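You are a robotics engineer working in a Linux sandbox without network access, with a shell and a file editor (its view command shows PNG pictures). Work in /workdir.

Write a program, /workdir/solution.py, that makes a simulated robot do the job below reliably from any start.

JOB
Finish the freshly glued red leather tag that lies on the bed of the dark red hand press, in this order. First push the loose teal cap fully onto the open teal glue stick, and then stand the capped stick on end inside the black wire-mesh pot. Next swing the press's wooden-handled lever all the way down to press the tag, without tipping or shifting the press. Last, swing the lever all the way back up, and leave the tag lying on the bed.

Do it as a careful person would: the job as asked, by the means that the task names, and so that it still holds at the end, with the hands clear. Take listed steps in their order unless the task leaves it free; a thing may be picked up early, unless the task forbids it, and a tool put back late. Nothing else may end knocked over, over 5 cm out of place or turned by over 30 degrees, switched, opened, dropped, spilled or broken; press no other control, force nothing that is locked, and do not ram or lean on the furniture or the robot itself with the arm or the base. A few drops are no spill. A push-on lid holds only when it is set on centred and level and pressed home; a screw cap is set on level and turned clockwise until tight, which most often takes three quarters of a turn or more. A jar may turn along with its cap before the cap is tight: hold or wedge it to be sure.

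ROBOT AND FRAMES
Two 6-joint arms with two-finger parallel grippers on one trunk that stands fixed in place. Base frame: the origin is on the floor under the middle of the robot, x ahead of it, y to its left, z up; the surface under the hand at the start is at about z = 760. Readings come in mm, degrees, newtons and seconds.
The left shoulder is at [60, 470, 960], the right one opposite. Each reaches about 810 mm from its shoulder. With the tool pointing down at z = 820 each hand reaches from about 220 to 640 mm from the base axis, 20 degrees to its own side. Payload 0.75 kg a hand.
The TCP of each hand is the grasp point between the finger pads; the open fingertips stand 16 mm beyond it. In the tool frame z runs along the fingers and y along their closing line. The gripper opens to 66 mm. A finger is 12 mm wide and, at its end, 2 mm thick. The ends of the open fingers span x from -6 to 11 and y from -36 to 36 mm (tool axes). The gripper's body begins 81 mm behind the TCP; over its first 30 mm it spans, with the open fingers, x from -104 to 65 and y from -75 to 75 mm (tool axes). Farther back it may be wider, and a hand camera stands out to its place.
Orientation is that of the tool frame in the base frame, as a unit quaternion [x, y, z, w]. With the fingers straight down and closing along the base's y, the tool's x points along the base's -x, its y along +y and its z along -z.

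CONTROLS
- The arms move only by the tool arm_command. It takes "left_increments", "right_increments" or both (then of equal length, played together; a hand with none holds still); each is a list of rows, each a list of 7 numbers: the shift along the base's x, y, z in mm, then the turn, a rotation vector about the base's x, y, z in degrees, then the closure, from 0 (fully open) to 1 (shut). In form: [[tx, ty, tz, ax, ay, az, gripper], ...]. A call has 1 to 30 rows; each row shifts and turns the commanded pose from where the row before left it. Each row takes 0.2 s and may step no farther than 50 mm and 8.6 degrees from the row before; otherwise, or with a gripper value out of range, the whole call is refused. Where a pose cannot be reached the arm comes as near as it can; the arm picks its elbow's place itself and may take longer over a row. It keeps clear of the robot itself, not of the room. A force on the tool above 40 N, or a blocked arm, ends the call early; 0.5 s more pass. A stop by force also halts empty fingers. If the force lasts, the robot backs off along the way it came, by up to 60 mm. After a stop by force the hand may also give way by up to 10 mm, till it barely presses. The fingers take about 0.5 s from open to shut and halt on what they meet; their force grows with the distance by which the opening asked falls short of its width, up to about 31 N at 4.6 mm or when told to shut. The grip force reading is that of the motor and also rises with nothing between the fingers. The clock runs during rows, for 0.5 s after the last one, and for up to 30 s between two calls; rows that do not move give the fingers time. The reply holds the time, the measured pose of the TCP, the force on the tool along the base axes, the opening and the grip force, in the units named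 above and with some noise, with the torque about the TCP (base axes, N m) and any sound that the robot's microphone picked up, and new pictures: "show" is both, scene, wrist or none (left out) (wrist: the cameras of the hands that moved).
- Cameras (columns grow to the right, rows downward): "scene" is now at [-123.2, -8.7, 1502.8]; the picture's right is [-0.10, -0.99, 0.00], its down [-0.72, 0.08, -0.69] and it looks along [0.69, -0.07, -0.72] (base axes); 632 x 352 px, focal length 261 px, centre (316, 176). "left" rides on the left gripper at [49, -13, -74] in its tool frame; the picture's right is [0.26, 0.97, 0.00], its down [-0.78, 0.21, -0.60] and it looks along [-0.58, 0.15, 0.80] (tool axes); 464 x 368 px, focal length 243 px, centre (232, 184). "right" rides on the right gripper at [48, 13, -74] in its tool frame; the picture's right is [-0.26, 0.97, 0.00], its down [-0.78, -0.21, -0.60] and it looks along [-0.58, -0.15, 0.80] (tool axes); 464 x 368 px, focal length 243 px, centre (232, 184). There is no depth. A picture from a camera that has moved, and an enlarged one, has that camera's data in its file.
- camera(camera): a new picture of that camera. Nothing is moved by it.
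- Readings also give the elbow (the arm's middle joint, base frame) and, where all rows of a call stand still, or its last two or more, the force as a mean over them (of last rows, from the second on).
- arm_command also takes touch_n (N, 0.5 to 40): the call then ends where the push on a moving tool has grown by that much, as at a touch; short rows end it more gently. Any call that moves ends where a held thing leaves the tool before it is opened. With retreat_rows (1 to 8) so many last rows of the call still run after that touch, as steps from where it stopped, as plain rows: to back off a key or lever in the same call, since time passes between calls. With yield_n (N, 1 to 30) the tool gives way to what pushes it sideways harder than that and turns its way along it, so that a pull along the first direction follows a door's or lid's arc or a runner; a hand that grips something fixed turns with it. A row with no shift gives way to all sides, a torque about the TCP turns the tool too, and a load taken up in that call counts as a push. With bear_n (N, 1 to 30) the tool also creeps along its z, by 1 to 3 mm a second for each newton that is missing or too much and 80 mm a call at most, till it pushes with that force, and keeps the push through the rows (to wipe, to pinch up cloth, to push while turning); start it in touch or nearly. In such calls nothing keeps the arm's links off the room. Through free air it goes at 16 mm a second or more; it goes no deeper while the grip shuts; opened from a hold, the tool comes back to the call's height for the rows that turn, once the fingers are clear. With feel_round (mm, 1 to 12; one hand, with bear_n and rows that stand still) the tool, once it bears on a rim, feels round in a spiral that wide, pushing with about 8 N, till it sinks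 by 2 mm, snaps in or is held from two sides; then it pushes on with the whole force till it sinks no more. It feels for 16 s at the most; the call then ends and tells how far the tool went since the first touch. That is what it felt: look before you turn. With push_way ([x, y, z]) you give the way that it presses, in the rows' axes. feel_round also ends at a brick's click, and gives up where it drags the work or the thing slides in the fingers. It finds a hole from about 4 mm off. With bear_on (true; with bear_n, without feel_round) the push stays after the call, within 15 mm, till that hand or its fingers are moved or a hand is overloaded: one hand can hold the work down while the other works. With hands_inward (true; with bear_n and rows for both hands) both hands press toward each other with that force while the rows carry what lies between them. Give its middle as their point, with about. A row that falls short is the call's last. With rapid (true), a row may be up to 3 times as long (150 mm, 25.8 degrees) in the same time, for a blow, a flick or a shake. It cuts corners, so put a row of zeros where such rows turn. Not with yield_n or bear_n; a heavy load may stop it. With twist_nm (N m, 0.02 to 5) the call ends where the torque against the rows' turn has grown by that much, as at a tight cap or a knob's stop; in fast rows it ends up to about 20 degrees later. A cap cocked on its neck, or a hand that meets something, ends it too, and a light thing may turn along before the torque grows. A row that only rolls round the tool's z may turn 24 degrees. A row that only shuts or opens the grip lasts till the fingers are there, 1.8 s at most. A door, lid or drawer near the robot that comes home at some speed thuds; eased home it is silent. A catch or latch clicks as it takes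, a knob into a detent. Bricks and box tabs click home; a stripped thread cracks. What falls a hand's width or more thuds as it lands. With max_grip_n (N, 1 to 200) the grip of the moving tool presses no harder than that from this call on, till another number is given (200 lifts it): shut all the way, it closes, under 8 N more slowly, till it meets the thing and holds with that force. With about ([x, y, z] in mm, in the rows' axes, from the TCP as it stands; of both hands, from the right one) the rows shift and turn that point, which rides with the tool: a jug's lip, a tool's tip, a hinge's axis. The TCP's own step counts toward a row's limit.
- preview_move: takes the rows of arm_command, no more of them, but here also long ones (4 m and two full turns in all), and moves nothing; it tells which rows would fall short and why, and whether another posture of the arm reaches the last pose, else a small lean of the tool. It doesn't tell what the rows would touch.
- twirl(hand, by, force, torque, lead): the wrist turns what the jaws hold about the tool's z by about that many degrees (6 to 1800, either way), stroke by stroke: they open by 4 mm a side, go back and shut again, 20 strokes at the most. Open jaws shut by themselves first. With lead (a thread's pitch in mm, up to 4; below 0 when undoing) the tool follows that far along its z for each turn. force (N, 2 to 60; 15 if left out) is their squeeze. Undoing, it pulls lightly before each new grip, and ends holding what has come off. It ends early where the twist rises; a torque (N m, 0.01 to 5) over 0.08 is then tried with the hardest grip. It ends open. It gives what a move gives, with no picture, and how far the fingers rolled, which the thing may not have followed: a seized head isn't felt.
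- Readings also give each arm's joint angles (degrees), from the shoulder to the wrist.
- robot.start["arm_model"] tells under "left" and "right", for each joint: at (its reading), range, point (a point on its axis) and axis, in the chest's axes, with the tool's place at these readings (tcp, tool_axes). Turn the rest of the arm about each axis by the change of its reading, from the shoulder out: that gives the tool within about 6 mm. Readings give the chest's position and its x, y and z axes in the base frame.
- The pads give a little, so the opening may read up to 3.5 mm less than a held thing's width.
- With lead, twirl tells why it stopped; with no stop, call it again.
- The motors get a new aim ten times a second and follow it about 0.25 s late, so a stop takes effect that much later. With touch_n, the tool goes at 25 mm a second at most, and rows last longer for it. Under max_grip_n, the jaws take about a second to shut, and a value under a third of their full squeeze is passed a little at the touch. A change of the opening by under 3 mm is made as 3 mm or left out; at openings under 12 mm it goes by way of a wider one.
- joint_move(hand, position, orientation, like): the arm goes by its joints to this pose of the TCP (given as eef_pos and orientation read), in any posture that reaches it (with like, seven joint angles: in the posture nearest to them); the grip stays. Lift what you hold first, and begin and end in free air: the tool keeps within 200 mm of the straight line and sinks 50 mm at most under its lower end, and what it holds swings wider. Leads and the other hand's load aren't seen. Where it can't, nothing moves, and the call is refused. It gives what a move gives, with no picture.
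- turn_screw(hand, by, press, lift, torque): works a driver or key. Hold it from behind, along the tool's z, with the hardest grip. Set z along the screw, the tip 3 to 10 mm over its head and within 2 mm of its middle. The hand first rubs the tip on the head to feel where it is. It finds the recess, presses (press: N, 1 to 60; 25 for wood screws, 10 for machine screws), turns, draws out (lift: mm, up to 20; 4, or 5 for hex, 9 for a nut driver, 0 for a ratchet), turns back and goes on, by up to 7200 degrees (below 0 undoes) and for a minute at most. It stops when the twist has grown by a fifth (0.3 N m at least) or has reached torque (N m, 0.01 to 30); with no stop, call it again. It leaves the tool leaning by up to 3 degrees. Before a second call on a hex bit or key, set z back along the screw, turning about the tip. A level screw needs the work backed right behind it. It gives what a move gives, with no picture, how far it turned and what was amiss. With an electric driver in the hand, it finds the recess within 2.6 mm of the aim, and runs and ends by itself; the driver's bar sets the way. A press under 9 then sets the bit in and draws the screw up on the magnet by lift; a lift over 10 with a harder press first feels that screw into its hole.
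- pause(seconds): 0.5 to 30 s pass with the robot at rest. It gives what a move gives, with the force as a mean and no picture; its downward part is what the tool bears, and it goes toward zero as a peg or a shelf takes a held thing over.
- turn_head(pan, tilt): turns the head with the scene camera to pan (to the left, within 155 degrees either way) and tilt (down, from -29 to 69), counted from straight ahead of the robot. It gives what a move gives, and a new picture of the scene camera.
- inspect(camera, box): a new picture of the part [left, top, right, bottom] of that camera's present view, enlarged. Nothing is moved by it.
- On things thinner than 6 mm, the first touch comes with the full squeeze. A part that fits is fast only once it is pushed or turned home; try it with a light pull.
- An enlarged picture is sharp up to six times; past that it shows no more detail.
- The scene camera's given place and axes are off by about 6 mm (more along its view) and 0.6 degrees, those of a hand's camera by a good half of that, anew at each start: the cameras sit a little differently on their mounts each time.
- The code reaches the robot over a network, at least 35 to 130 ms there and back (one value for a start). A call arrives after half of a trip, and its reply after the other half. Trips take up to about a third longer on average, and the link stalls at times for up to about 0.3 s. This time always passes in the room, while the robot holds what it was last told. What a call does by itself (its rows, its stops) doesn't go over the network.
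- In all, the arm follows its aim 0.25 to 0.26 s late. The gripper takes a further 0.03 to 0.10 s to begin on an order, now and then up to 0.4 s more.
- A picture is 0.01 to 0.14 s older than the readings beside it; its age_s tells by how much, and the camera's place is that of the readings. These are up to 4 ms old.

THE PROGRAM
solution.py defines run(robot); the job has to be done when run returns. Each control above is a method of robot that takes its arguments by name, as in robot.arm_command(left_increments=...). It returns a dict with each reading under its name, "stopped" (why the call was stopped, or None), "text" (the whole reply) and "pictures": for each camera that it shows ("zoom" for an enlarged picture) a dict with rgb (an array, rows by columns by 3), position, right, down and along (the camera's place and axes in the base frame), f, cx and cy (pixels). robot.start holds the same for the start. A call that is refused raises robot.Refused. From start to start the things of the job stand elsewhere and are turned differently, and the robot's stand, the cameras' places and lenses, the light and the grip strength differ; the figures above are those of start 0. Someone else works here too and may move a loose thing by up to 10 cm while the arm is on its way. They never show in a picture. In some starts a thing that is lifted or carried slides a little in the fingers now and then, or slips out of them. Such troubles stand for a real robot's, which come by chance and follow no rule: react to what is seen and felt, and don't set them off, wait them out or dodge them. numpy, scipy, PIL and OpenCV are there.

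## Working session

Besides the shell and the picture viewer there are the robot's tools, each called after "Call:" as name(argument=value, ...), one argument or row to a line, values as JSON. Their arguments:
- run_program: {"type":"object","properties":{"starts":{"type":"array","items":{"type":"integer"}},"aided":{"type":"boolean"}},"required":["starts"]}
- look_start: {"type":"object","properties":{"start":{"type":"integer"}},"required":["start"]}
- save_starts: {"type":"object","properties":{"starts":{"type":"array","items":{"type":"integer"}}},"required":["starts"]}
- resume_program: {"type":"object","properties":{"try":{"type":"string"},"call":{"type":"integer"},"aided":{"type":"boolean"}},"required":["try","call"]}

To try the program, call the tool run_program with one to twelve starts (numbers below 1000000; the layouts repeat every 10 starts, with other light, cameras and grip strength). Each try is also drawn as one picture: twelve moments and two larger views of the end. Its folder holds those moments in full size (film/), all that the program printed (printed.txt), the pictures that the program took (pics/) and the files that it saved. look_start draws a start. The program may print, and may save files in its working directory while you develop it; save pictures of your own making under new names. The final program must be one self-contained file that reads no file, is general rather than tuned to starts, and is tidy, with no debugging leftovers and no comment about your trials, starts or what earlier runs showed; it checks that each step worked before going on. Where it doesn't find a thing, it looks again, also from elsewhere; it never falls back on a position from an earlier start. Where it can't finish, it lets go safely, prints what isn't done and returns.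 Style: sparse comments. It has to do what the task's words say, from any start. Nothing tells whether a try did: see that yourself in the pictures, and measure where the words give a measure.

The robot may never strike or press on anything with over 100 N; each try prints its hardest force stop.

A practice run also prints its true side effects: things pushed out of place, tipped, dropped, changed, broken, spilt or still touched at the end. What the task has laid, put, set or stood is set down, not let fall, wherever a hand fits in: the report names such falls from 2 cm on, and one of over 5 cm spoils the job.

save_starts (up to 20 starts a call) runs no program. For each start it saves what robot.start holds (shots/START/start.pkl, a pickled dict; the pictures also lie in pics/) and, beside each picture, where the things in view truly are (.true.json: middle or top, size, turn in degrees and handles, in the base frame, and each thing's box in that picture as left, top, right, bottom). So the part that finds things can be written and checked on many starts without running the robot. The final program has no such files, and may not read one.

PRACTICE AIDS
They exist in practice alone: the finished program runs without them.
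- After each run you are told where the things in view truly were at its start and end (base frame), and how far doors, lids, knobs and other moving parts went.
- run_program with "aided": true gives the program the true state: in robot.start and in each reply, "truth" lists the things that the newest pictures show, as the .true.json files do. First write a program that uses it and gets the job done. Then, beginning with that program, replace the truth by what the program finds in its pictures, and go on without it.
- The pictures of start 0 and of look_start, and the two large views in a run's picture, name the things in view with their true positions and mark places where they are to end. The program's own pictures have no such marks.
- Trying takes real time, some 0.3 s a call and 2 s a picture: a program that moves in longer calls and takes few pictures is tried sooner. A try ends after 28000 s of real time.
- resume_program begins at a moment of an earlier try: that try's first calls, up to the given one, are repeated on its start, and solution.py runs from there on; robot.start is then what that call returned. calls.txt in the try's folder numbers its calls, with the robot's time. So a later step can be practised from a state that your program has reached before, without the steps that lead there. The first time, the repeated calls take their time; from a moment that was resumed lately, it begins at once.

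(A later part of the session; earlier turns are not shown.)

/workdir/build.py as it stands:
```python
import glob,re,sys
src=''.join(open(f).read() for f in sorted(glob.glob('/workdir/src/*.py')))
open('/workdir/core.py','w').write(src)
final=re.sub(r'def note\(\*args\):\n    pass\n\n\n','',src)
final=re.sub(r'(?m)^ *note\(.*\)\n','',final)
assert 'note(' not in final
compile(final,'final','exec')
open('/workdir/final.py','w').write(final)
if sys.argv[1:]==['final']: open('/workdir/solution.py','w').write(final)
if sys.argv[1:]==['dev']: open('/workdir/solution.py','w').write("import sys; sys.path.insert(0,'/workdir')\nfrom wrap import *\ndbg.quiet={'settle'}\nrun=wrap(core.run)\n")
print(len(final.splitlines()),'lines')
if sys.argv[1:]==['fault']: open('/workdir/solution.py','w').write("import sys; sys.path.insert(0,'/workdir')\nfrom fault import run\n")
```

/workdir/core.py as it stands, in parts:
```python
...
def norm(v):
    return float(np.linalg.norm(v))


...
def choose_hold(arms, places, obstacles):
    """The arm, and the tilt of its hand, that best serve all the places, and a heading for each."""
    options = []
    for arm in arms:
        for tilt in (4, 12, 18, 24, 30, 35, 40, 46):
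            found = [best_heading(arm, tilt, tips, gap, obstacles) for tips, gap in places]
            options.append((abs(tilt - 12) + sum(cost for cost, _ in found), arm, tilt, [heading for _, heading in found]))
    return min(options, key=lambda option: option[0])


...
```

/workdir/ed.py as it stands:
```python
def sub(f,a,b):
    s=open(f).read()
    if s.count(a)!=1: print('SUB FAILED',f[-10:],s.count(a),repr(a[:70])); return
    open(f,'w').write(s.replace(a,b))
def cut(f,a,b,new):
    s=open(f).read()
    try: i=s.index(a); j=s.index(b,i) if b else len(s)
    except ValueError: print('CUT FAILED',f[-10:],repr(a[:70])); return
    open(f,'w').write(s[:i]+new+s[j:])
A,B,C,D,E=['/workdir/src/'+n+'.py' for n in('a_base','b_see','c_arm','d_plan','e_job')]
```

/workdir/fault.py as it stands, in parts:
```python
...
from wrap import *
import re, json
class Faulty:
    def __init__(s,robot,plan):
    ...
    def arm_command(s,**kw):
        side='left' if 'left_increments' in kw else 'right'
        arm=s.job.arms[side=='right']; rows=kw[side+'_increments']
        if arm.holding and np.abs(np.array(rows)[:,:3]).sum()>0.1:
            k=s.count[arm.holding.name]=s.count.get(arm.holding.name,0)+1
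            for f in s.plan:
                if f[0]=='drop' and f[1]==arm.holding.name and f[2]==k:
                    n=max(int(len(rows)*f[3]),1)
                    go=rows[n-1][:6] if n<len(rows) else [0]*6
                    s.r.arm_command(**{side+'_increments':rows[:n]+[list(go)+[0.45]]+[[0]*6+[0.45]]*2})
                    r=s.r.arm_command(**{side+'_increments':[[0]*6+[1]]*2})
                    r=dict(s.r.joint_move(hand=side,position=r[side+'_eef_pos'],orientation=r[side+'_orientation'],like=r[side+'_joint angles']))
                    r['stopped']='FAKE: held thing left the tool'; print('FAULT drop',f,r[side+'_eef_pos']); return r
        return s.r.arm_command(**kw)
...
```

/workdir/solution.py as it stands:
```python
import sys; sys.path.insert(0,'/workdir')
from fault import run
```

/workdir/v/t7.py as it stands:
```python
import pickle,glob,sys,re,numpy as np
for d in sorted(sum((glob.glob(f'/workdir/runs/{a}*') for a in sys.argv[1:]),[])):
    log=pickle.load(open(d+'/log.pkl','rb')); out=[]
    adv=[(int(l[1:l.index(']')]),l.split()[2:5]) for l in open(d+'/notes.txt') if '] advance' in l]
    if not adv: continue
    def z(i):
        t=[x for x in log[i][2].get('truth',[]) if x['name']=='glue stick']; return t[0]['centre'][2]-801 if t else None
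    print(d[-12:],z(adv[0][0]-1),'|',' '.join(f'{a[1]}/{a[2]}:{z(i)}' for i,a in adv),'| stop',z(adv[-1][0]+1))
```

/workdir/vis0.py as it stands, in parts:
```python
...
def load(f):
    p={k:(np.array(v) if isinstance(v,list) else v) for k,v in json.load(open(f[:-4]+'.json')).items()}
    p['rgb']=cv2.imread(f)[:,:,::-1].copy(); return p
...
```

```bash
cd /workdir && cat > f.sh <<'E'
#!/bin/bash
# f.sh RUN : summary of a fault run
for d in /workdir/runs/$1*; do echo "== $(basename $d): $(grep -E 'FAULT|Trouble|Done|Not done|\] (push|hold|face|aside|slanted)' $d/notes.txt | sed -E 's/Done: .*/DONE/; s/ +/ /g; s/([0-9]\.[0-9])[0-9]+/\1/g' | cut -c1-${2:-70} | tr '\n' '|')"; done
E
chmod +x f.sh; cat > tilts.py <<'E'
import sys,pickle,glob
# tilts.py RUN : resting states of cap and stick
for d in sorted(glob.glob('/workdir/runs/'+sys.argv[1]+'*')):
    log=pickle.load(open(d+'/log.pkl','rb')); last={}; print('==',d.split('/')[-1],end=' ')
    for i,(n,kw,r) in enumerate(log):
        if n!='turn_head': continue
        for t in r.get('truth',[]):
            if t['name'] in ('glue cap','glue stick','tool pot'):
                v=[int(x) for x in t['centre']]+[t.get('tilt')]
                if t['name'] not in last or max(abs(a-b) for a,b in zip(v,last[t['name']]))>3: print(i,t['name'][5:],*v,end=' | '); last[t['name']]=v
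    print()
E
./f.sh 036; python3 tilts.py 036; python3 v/t7.py 036
```

```text
== 036_start200: [8] hold right 12 39.6|[12] face 0.2 26.3|FAULT drop ['drop', 'cap', 2, 0.5] [451.6, -98.4, 891.5]|Trouble: the right arm was stopped.|[35] hold right 12 43.8|[53] aside [290. -40. 760.] 0.0 10.5 0.6|[79] hold right 12 42.1|[83] face 0.4 25.5|[118] push 12 ['snap']|[128] hold right 46 41.8|DONE|
== 036_start203: [8] hold right 12 39.8|[12] face 0.4 31.4|FAULT drop ['drop', 'cap', 2, 0.7] [448.8, -79.9, 892.8]|Trouble: the right arm was stopped.|[35] hold right 12 46.4|[39] face 0.5 31.5|[72] push 12 ['snap']|[82] hold right 35 42.4|DONE|
== 036_start208: [8] hold right 12 41.1|[12] face 0.6 32.3|[45] push 12 ['snap']|[55] hold right 12 50.8|FAULT drop ['drop', 'capped stick', 1, 0.9] [355.8, -113.4, 882.3]|Trouble: the right arm was stopped.|[76] hold right 12 50.8|DONE|
== 036_start200 5 stick 470 -64 797 0 | 5 pot 571 -29 809 0 | 5 cap 430 -150 770 0 | 32 cap 445 -107 770 0 | 76 stick 286 -27 797 0 | 126 cap 287 -27 829 0 | 185 stick 588 -13 801 0 | 
== 036_start203 5 stick 465 -86 797 0 | 5 pot 589 -89 809 0 | 5 cap 430 -150 770 0 | 32 cap 403 -98 770 0 | 80 cap 468 -87 829 0 | 144 stick 608 -78 801 0 | 
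== 036_start208 5 stick 353 -113 797 0 | 5 pot 454 -46 809 0 | 5 cap 430 -150 770 0 | 53 cap 356 -112 829 0 | 137 stick 461 -38 801 0 | 137 cap 461 -38 833 0 | 
036_start200 17.0 | 1.6/4.6:15.0 5.0/6.1:12.0 8.4/5.2:9.0 12.3/5.5:5.0 16.6/5.4:0.0 20.9/5.7:-4.0 21.4/9.9:-4.0 21.5/13.3:-4.0 21.7/17.0:-4.0 1.4/6.1:13.0 1.6/8.4:13.0 1.9/10.1:13.0 2.2/11.0:12.0 2.7/13.5:12.0 | stop 12.0
036_start203 13.0 | 1.7/2.5:12.0 1.8/4.1:12.0 3.5/4.5:10.0 6.3/4.8:7.0 9.7/5.8:4.0 13.4/5.1:0.0 13.6/7.5:0.0 13.9/8.8:0.0 14.0/10.0:0.0 | stop 0.0
036_start208 16.0 | 4.4/2.5:11.0 5.5/4.2:10.0 5.8/3.4:10.0 7.5/5.2:9.0 10.1/5.9:6.0 14.8/5.3:1.0 16.0/8.3:0.0 16.4/12.9:0.0 16.6/15.5:0.0 | stop 0.0
```

```bash
cd /workdir && grep -H '\] hold' runs/028*/notes.txt runs/026*/notes.txt | grep -v '\[[0-9]\] hold' | cut -c6-70; python3 - <<'E'
from ed import *
sub('/workdir/fault.py',"""                    s.r.arm_command(**{side+'_increments':rows[:n]+[list(go)+[0.45]]+[[0]*6+[0.45]]*2})
                    r=s.r.arm_command(**{side+'_increments':[[0]*6+[1]]*2})""","""                    tw=np.array(f[4] if len(f)>4 else [0]*6,float); m=int(max(norm(tw[3:])/8,norm(tw[:3])/25))+1; tw/=m
                    s.r.arm_command(**{side+'_increments':rows[:n]})
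                    s.r.arm_command(**{side+'_increments':[[*tw,1]]*m+[[0]*6+[1]]*2+[[0]*6+[0.45]]*3})
                    r=s.r.arm_command(**{side+'_increments':[[0]*6+[1]]*(len(f)<6)+[[*-tw,1]]*m+[[0]*6+[1]]*2})""")
sub('/workdir/fault.py',"import re, json","import re, json\nfrom core import norm")
sub(D,"options.append((abs(tilt - 12) + sum(","options.append((abs(tilt - 12) + 0.4 * max(tilt - 35, 0) ** 2 + sum(")
E
cat > v/faults.json <<'E'
{"210":[["drop","cap",2,0.3,[0,0,0,35,35,0]]],
 "213":[["drop","cap",2,0.3,[-40,0,0,-50,30,0]]],
 "218":[["drop","capped stick",1,0.9,[0,0,20,-25,-25,0]]],
 "215":[["drop","capped stick",2,0.3,[0,0,0,30,10,0]]]}
E
python3 build.py fault
```

```text
028_start30/notes.txt:[65] hold right 40 [34.941627290674944, 41.
028_start38/notes.txt:[57] hold right 12 [49.81401152236218, 46.2
028_start39/notes.txt:[68] hold right 40 [30.431178720668605, 39.
028_start52/notes.txt:[70] hold right 46 [20.088095822871125, 40.
026_start30/notes.txt:[86] hold right 40 [45.09450300788136, 41.2
026_start30/notes.txt:[132] hold right 40 [44.954889751871924, 41
026_start30/notes.txt:[175] hold right 40 [34.94865390609706, 41.
026_start30/notes.txt:[219] hold right 40 [34.973013490833914, 41
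026_start30/notes.txt:[265] hold right 40 [35.02167092704161, 41.
026_start30/notes.txt:[314] hold right 40 [44.961431432417896, 41
026_start32/notes.txt:[131] hold right 12 [41.15801882092105, 41.
026_start32/notes.txt:[224] hold right 35 [41.544724300318734, 41
026_start34/notes.txt:[62] hold right 24 [47.93915928149058, 39.6
026_start36/notes.txt:[60] hold left 30 [-55.215121104009135, -46
026_start38/notes.txt:[69] hold right 12 [49.24967803703897, 46.2
026_start39/notes.txt:[117] hold right 40 [40.271861332880945, 39
026_start39/notes.txt:[159] hold right 40 [40.22446468718994, 39.
026_start39/notes.txt:[205] hold right 40 [40.295748797598506, 39
026_start39/notes.txt:[254] hold right 40 [40.34344121889597, 39.
026_start39/notes.txt:[301] hold right 40 [40.13438960260867, 39.
026_start39/notes.txt:[354] hold right 40 [40.01967168201692, 39.
026_start41/notes.txt:[58] hold right 24 [57.77810189584741, 39.7
026_start45/notes.txt:[73] hold left 35 [-55.60587259006294, -43.
1471 lines
```

Call:
run_program(
  starts=[210,213,218,215],
  aided=true,
)

```text
start 210: the program ran to its end; ended at 188 s after 162 calls; force stops 0; side effects: none; picture: runs/037_start210/film.png
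truly, at the start (base frame, mm): glue stick middle [470.0, -64.0, 797.0], turned 147.0 degrees; tool pot middle [571.0, -29.0, 809.0], turned 40.0 degrees; press lever middle [491.0, 100.0, 902.0], turned to -48.0 degrees (shut -48.0, open 1.0); glue cap middle [430.0, -150.0, 770.0], turned -90.0 degrees; red leather blank middle [498.0, 100.0, 791.0], turned -90.0 degrees; embossing press middle [467.0, 100.0, 792.0], turned -90.0 degrees; torn envelope middle [547.0, -190.0, 782.0], turned -90.0 degrees; purple gem jar middle [542.0, -247.0, 782.0], turned -90.0 degrees
truly, at the end (base frame, mm): glue stick middle [470.0, -64.0, 797.0], turned 147.0 degrees; tool pot middle [571.0, -29.0, 809.0], turned 40.0 degrees; press lever middle [491.0, 100.0, 902.0], turned to -48.0 degrees (shut -48.0, open 1.0); glue cap middle [320.0, -107.0, 770.0], turned 145.0 degrees; microfibre cloth middle [387.0, 483.0, 763.0], its own corners [[265.0, 609.0, 763.0], [260.0, 370.0, 764.0], [502.0, 363.0, 763.0], [506.0, 602.0, 763.0]], 100% lying open; purple gem jar middle [542.0, -247.0, 782.0], turned -90.0 degrees; eyelet pot lid middle [549.0, -411.0, 788.0], turned -90.0 degrees; gold star snap box middle [557.0, -355.0, 773.0], turned -91.0 degrees; topaz gem jar middle [562.0, -247.0, 782.0], turned -90.0 degrees; torn envelope middle [547.0, -190.0, 782.0], turned -90.0 degrees
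truly, parts that move: press lever turns from -48 (shut) to 1 (open) degrees: -48 at the start, -48 to -48 on the way, -48 at the end; teal setter grip slides from 0 (shut) to 40 (open) mm: -0 at the start, -0 to -0 on the way, -0 at the end; red setter grip slides from 0 (shut) to 40 (open) mm: -0 at the start, -0 to -0 on the way, -0 at the end

start 213: the program ran to its end; ended at 252 s after 208 calls; force stops 0; side effects: none; picture: runs/037_start213/film.png
truly, at the start (base frame, mm): glue stick middle [465.0, -86.0, 797.0], turned 156.0 degrees; tool pot middle [589.0, -89.0, 809.0], turned -29.0 degrees; press lever middle [491.0, 100.0, 902.0], turned to -48.0 degrees (shut -48.0, open 1.0); glue cap middle [430.0, -150.0, 770.0], turned -90.0 degrees; red leather blank middle [498.0, 100.0, 791.0], turned -90.0 degrees; embossing press middle [467.0, 100.0, 792.0], turned -90.0 degrees; torn envelope middle [547.0, -190.0, 782.0], turned -90.0 degrees; purple gem jar middle [542.0, -247.0, 782.0], turned -90.0 degrees; topaz gem jar middle [562.0, -247.0, 782.0], turned -90.0 degrees; amber gem jar middle [582.0, -247.0, 782.0], turned -90.0 degrees; ribbon slide middle [557.0, -302.0, 763.0], turned -90.0 degrees; mauve gem jar middle [602.0, -247.0, 782.0], turned -90.0 degrees; gold star snap box middle [557.0, -355.0, 773.0], turned -91.0 degrees; bead organiser middle [601.0, -300.0, 787.0], turned -90.0 degrees; rose gem jar middle [622.0, -247.0, 782.0], turned -90.0 degrees; seed bead bag middle [634.0, -188.0, 788.0], turned -90.0 degrees
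truly, at the end (base frame, mm): glue stick middle [608.0, -76.0, 801.0], turned 151.0 degrees; tool pot middle [589.0, -89.0, 809.0], turned -29.0 degrees; press lever middle [491.0, 100.0, 902.0], turned to -48.0 degrees (shut -48.0, open 1.0); microfibre cloth middle [387.0, 483.0, 763.0], its own corners [[265.0, 609.0, 763.0], [260.0, 370.0, 764.0], [502.0, 363.0, 763.0], [506.0, 601.0, 763.0]], 100% lying open; eyelet pot lid middle [549.0, -411.0, 788.0], turned -90.0 degrees; purple gem jar middle [542.0, -247.0, 782.0], turned -90.0 degrees; gold star snap box middle [557.0, -355.0, 773.0], turned -91.0 degrees; red leather blank middle [498.0, 100.0, 791.0], turned -90.0 degrees
truly, parts that move: press lever turns from -48 (shut) to 1 (open) degrees: -48 at the start, -48 to 0.3 on the way, -48 at the end; teal setter grip slides from 0 (shut) to 40 (open) mm: -0 at the start, -0 to -0 on the way, -0 at the end; red setter grip slides from 0 (shut) to 40 (open) mm: -0 at the start, -0 to -0 on the way, -0 at the end; organiser lid turns from 0 (shut) to 144 (open) degrees: 144.1 at the start, 144.1 to 144.1 on the way, 144.1 at the end

start 218: the program ran to its end; ended at 220 s after 172 calls; force stops 0; side effects: none; picture: runs/037_start218/film.png
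truly, at the start (base frame, mm): glue stick middle [353.0, -113.0, 797.0], turned 70.0 degrees; tool pot middle [454.0, -46.0, 809.0], turned 67.0 degrees; press lever middle [491.0, 100.0, 902.0], turned to -48.0 degrees (shut -48.0, open 1.0); glue cap middle [430.0, -150.0, 770.0], turned -90.0 degrees; red leather blank middle [498.0, 100.0, 791.0], turned -90.0 degrees; embossing press middle [467.0, 100.0, 792.0], turned -90.0 degrees; torn envelope middle [547.0, -190.0, 782.0], turned -90.0 degrees; purple gem jar middle [542.0, -247.0, 782.0], turned -90.0 degrees; topaz gem jar middle [562.0, -247.0, 782.0], turned -90.0 degrees
truly, at the end (base frame, mm): glue stick middle [460.0, -37.0, 801.0], turned 84.0 degrees; tool pot middle [453.0, -45.0, 809.0], turned 68.0 degrees; press lever middle [491.0, 100.0, 902.0], turned to -48.0 degrees (shut -48.0, open 1.0); microfibre cloth middle [387.0, 483.0, 763.0], its own corners [[265.0, 609.0, 763.0], [260.0, 370.0, 764.0], [502.0, 363.0, 763.0], [506.0, 601.0, 763.0]], 100% lying open; eyelet pot lid middle [549.0, -411.0, 788.0], turned -90.0 degrees; purple gem jar middle [542.0, -247.0, 782.0], turned -90.0 degrees; gold star snap box middle [557.0, -355.0, 773.0], turned -91.0 degrees; glue cap middle [460.0, -37.0, 833.0], turned -66.0 degrees; ribbon slide middle [557.0, -302.0, 763.0], turned -90.0 degrees; topaz gem jar middle [562.0, -247.0, 782.0], turned -90.0 degrees; torn envelope middle [547.0, -190.0, 782.0], turned -90.0 degrees
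truly, parts that move: press lever turns from -48 (shut) to 1 (open) degrees: -48 at the start, -48 to 0.3 on the way, -48 at the end

start 215: the program ran to its end; ended at 722 s after 614 calls; force stops 0; side effects: none; picture: runs/037_start215/film.png
truly, at the start (base frame, mm): glue stick middle [356.0, 16.0, 797.0], turned -97.0 degrees; tool pot middle [534.0, 11.0, 809.0], turned 151.0 degrees; press lever middle [541.0, 150.0, 902.0], turned to -48.0 degrees (shut -48.0, open 1.0); glue cap middle [480.0, -100.0, 770.0], turned -90.0 degrees; red leather blank middle [548.0, 150.0, 791.0], turned -90.0 degrees; embossing press middle [517.0, 150.0, 792.0], turned -90.0 degrees; torn envelope middle [597.0, -140.0, 782.0], turned -90.0 degrees
truly, at the end (base frame, mm): glue stick middle [291.0, 45.0, 770.0], turned -149.0 degrees; tool pot middle [534.0, 11.0, 809.0], turned 151.0 degrees; press lever middle [541.0, 150.0, 902.0], turned to -48.0 degrees (shut -48.0, open 1.0); microfibre cloth middle [437.0, 533.0, 763.0], its own corners [[315.0, 659.0, 763.0], [310.0, 420.0, 764.0], [552.0, 413.0, 763.0], [556.0, 652.0, 763.0]], 100% lying open
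truly, parts that move: press lever turns from -48 (shut) to 1 (open) degrees: -48 at the start, -48 to -48 on the way, -48 at the end; teal setter grip slides from 0 (shut) to 40 (open) mm: -0 at the start, -0 to -0 on the way, -0 at the end
```

```bash
cd /workdir && ./f.sh 037; python3 tilts.py 037; python3 v/t7.py 037
```

```text
== 037_start210: [8] hold right 12 40.5|[12] face 0.4 28.1|FAULT drop ['drop', 'cap', 2, 0.3, [0, 0, 0, 35, 35, 0]] [436.3, -152.|Trouble: the right arm was stopped.|[38] hold right 12 45.3|[42] face 19.5 26.2|[43] slanted [15.3 40. ] [40, 9, 92, 6, 300, 3, 375, 45, 361, 3, 73, 6|[58] aside [ 320. -120. 760.] 0.0 -38.0 10.0|[86] slanted [53.9 10. ] [9, 6, 3, 0, 3, 6, 9]|[90] slanted [53.6 30. ] [578, 356, 0, 15]|[94] face 0.7 48.5|[94] slanted [53.6 40. ] [341, 374, 391, 391, 626, 39, 50, 50, 50]|Trouble: the right arm fell short.|[105] slanted [53.9 10. ] [9, 6, 3, 0, 3, 6, 9]|[109] slanted [53.4 30. ] [0, 15, 578, 355]|[113] face 0.7 48.3|[113] slanted [53.4 40. ] [340, 373, 390, 390, 626, 39, 50, 50, 50]|Trouble: the right arm fell short.|[124] slanted [53.9 10. ] [9, 6, 3, 0, 3, 6, 9]|[128] slanted [53.4 30. ] [577, 355, 0, 15]|[132] face 0.7 48.4|[132] slanted [53.4 40. ] [340, 373, 390, 390, 625, 39, 50, 50, 50]|Trouble: the right arm fell short.|[143] slanted [53.9 10. ] [9, 6, 3, 0, 3, 6, 9]|[147] slanted [53.5 30. ] [578, 355, 0, 15]|[151] face 0.8 48.2|[151] slanted [53.5 40. ] [340, 373, 390, 390, 626, 39, 50, 50, 50]|Trouble: the right arm fell short.|Not done: the cap is not on the glue stick; the glue stick does not st|
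== 037_start213: [8] hold right 12 41.2|[12] face 0.4 31.1|FAULT drop ['drop', 'cap', 2, 0.3, [-40, 0, 0, -50, 30, 0]] [435.9, -1|Trouble: the right arm was stopped.|[31] aside [320. -80. 760.] 0.0 11.7 4.0|[57] hold right 12 56.5|[61] face 0.7 30.7|[95] push 12 []|[100] push 14 ['snap']|[110] hold right 35 43.6|DONE|
== 037_start215: [8] hold right 12 41.8|[12] face 0.7 34.0|[53] push 12 ['snap']|[63] hold left 30 -58.1|FAULT drop ['drop', 'capped stick', 2, 0.3, [0, 0, 0, 30, 10, 0]] [361|Trouble: the left arm was stopped.|[91] slanted [-58.9 10. ] [15, 6, 3, 0, 3, 6, 19]|[94] slanted [-76.6 15. ] [681, 894, 126, 51, 51, 1410, 810, 401, 306]|[112] aside [290. 40. 760.] 0.0 14.3 3.5|[137] slanted [-62.8 10. ] [9, 6, 3, 0, 3, 6, 9]|[140] slanted [-61.6 0. ] [342, 560, 50, 50, 61, 1156, 539, 386, 386]|[156] aside [290. 40. 760.] 0.0 -0.4 3.5|[179] slanted [-62.9 10. ] [9, 6, 3, 0, 3, 6, 9]|[182] slanted [-62.0 0. ] [333, 551, 50, 50, 62, 1149, 532, 388, 388]|[200] aside [290. 40. 760.] 0.0 -0.1 3.5|[223] slanted [-62.9 10. ] [8, 6, 3, 0, 3, 6, 9]|[226] slanted [-62.2 0. ] [343, 560, 50, 50, 61, 1159, 543, 389, 389]|[243] aside [290. 40. 760.] 0.0 -0.5 3.5|[266] slanted [-63.1 10. ] [8, 6, 3, 0, 3, 6, 9]|[269] slanted [-62.3 0. ] [335, 552, 50, 50, 62, 1151, 534, 389, 389]|[286] aside [290. 40. 760.] 0.0 0.0 3.5|[309] slanted [-63.1 10. ] [9, 6, 3, 0, 3, 6, 9]|[312] slanted [-62.2 0. ] [341, 558, 50, 50, 62, 1156, 540, 388, 388]|[329] aside [290. 40. 760.] 0.0 0.0 3.5|[352] slanted [-63.0 10. ] [9, 6, 3, 0, 3, 6, 9]|[355] slanted [-61.8 0. ] [336, 553, 50, 50, 62, 1150, 533, 387, 387]|[372] aside [290. 40. 760.] 0.0 -0.7 3.5|[395] slanted [-62.7 10. ] [9, 6, 3, 0, 3, 6, 9]|[398] slanted [-60.9 0. ] [343, 560, 50, 50, 61, 1153, 537, 384, 384]|[415] aside [290. 40. 760.] 0.0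 0.3 3.5|[440] slanted [-62.6 10. ] [9, 6, 3, 0, 3, 6, 9]|[443] slanted [-61.0 0. ] [341, 559, 50, 50, 61, 1153, 536, 385, 385]|[460] aside [290. 40. 760.] 0.0 -0.6 3.5|[484] slanted [-63.2 10. ] [9, 6, 3, 0, 3, 6, 9]|[487] slanted [-62.3 0. ] [348, 566, 50, 50, 61, 1163, 547, 388, 388]|[504] aside [290. 40. 760.] 0.0 -0.6 3.5|[527] slanted [-63.1 10. ] [9, 6, 3, 0, 3, 6, 9]|[530] slanted [-62.0 0. ] [344, 561, 50, 50, 61, 1158, 542, 387, 387]|[548] aside [290. 40. 760.] 0.0 -0.2 3.5|[571] slanted [-63.1 10. ] [9, 6, 3, 0, 3, 6, 9]|[574] slanted [-61.6 0. ] [341, 559, 50, 50, 61, 1154, 537, 386, 386]|[591] aside [290. 40. 760.] 0.0 -0.5 3.5|Not done: the glue stick does not stand in the pot; the lever has not |
== 037_start218: [8] hold right 12 39.3|[12] face 0.4 26.0|[49] push 12 ['snap']|[59] hold right 18 48.9|FAULT drop ['drop', 'capped stick', 1, 0.9, [0, 0, 20, -25, -25, 0]] [|Trouble: the right arm was stopped.|[84] hold right 18 45.9|DONE|
== 037_start210 5 stick 470 -64 797 0 | 5 pot 571 -29 809 0 | 5 cap 430 -150 770 0 | 35 cap 411 -109 770 180 | 83 cap 320 -107 770 90 | 
== 037_start213 5 stick 465 -86 797 0 | 5 pot 589 -89 809 0 | 5 cap 430 -150 770 0 | 54 cap 325 -78 770 0 | 108 cap 468 -86 829 0 | 177 stick 608 -76 801 0 | 
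== 037_start215 5 stick 356 16 797 0 | 5 pot 534 11 809 0 | 61 cap 358 16 829 0 | 89 stick 367 3 770 90 | 135 stick 291 45 770 90 | 
== 037_start218 5 stick 353 -113 797 0 | 5 pot 454 -46 809 0 | 5 cap 430 -150 770 0 | 57 cap 354 -114 829 0 | 82 stick 378 -123 797 0 | 82 cap 378 -123 829 0 | 141 stick 460 -37 801 0 | 141 cap 460 -37 833 0 | 
037_start210 -4.0 | 0.1/4.1:-4.0 2.6/4.6:-4.0 7.2/4.9:-4.0 11.0/5.5:-4.0 13.1/7.5:-4.0 13.9/10.2:-4.0 15.7/11.9:-4.0 16.2/15.5:-4.0 16.6/19.3:-4.0 16.9/23.8:-4.0 | stop -4.0
037_start213 -4.0 | 2.2/5.6:-4.0 6.5/4.6:-4.0 10.5/4.5:-4.0 14.3/5.5:-4.0 17.4/7.8:-4.0 17.6/13.6:-4.0 17.6/18.3:-4.0 17.6/22.2:-4.0 1.2/3.1:8.0 3.0/4.6:6.0 3.5/3.7:6.0 7.0/3.5:3.0 9.6/6.1:0.0 10.0/8.2:0.0 9.9/9.9:0.0 10.3/11.4:0.0 | stop 0.0
037_start215 -13.0 | 1.3/4.7:-15.0 5.6/5.3:-19.0 10.3/5.0:-24.0 13.6/6.0:-27.0 17.5/6.0:-31.0 17.6/11.4:-31.0 17.5/16.4:-31.0 17.6/20.3:-31.0 4.2/4.8:-13.0 7.6/5.4:-17.0 12.1/4.0:-21.0 15.8/4.3:-25.0 19.6/4.2:-29.0 21.7/10.3:-31.0 21.9/14.8:-31.0 22.0/19.6:-31.0 3.7/4.3:-13.0 7.3/5.2:-17.0 12.5/4.9:-22.0 15.3/4.7:-25.0 20.3/4.3:-30.0 21.3/9.9:-31.0 21.4/15.9:-31.0 21.5/18.4:-31.0 3.9/4.3:-13.0 8.1/5.4:-17.0 13.2/5.2:-22.0 16.4/3.9:-25.0 20.1/4.5:-29.0 21.8/9.3:-31.0 21.9/14.6:-31.0 22.1/17.9:-31.0 3.7/4.3:-14.0 7.1/5.1:-18.0 12.1/4.6:-23.0 15.8/4.6:-27.0 20.2/5.3:-31.0 20.4/10.7:-31.0 20.7/16.2:-31.0 20.8/19.4:-31.0 3.8/4.9:-13.0 8.3/5.0:-18.0 12.0/4.4:-21.0 15.4/4.1:-25.0 20.0/5.2:-30.0 21.4/9.5:-31.0 21.4/15.0:-31.0 21.7/17.6:-31.0 4.5/4.6:-14.0 8.3/4.9:-18.0 11.8/5.1:-22.0 16.0/4.3:-26.0 21.1/5.6:-31.0 21.3/11.0:-31.0 21.5/15.3:-31.0 21.9/18.7:-31.0 3.1/2.5:-17.0 7.0/5.3:-20.0 10.8/5.0:-24.0 15.5/4.8:-28.0 18.0/6.1:-31.0 18.0/12.0:-31.0 18.2/16.0:-31.0 18.5/19.2:-31.0 4.8/3.5:-16.0 9.1/4.0:-20.0 13.1/4.7:-24.0 15.9/4.7:-27.0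 19.7/4.6:-31.0 20.1/10.9:-31.0 20.1/15.6:-31.0 20.0/20.9:-31.0 4.0/5.8:-13.0 8.9/5.0:-18.0 13.5/5.6:-22.0 16.9/4.7:-26.0 20.9/4.5:-30.0 22.1/10.5:-31.0 22.2/14.7:-31.0 22.1/17.1:-31.0 4.2/4.5:-13.0 8.5/4.4:-18.0 12.5/4.7:-22.0 17.1/3.9:-26.0 20.6/4.8:-30.0 21.6/10.1:-31.0 21.8/14.2:-31.0 22.1/18.0:-31.0 4.0/5.2:-13.0 7.7/5.0:-17.0 11.7/5.4:-21.0 16.3/4.4:-26.0 19.8/4.7:-29.0 21.7/8.7:-31.0 21.8/14.5:-31.0 22.0/17.3:-31.0 | stop -31.0
037_start218 13.0 | 5.1/5.0:8.0 8.9/5.7:4.0 13.4/5.8:0.0 13.8/8.6:0.0 13.7/10.7:0.0 13.9/15.6:0.0 | stop 0.0
```

```bash
cd /workdir && ls && wc -l src/*.py && cat build.py && cat ed.py
```

```text
__pycache__
build.py
bundle.py
core.py
dev.py
dims.py
ed.py
f.sh
fault.py
final.py
fing.py
fing2.py
lev0.py
lv.sh
mont.py
n.sh
old
pic.py
pics
rep.py
res.py
runs
s.sh
shots
solution.py
src
start0
t_cap.py
t_grasp.py
t_lever.py
tilts.py
tl.py
truth.py
v
vis0.py
wrap.py
  246 src/a_base.py
  309 src/b_see.py
  277 src/c_arm.py
  131 src/d_plan.py
  540 src/e_job.py
 1503 total
import glob,re,sys
src=''.join(open(f).read() for f in sorted(glob.glob('/workdir/src/*.py')))
open('/workdir/core.py','w').write(src)
final=re.sub(r'def note\(\*args\):\n    pass\n\n\n','',src)
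final=re.sub(r'(?m)^ *note\(.*\)\n','',final)
assert 'note(' not in final
compile(final,'final','exec')
open('/workdir/final.py','w').write(final)
if sys.argv[1:]==['final']: open('/workdir/solution.py','w').write(final)
if sys.argv[1:]==['dev']: open('/workdir/solution.py','w').write("import sys; sys.path.insert(0,'/workdir')\nfrom wrap import *\ndbg.quiet={'settle'}\nrun=wrap(core.run)\n")
print(len(final.splitlines()),'lines')
if sys.argv[1:]==['fault']: open('/workdir/solution.py','w').write("import sys; sys.path.insert(0,'/workdir')\nfrom fault import run\n")
def sub(f,a,b):
    s=open(f).read()
    if s.count(a)!=1: print('SUB FAILED',f[-10:],s.count(a),repr(a[:70])); return
    open(f,'w').write(s.replace(a,b))
def cut(f,a,b,new):
    s=open(f).read()
    try: i=s.index(a); j=s.index(b,i) if b else len(s)
    except ValueError: print('CUT FAILED',f[-10:],repr(a[:70])); return
    open(f,'w').write(s[:i]+new+s[j:])
A,B,C,D,E=['/workdir/src/'+n+'.py' for n in('a_base','b_see','c_arm','d_plan','e_job')]
```

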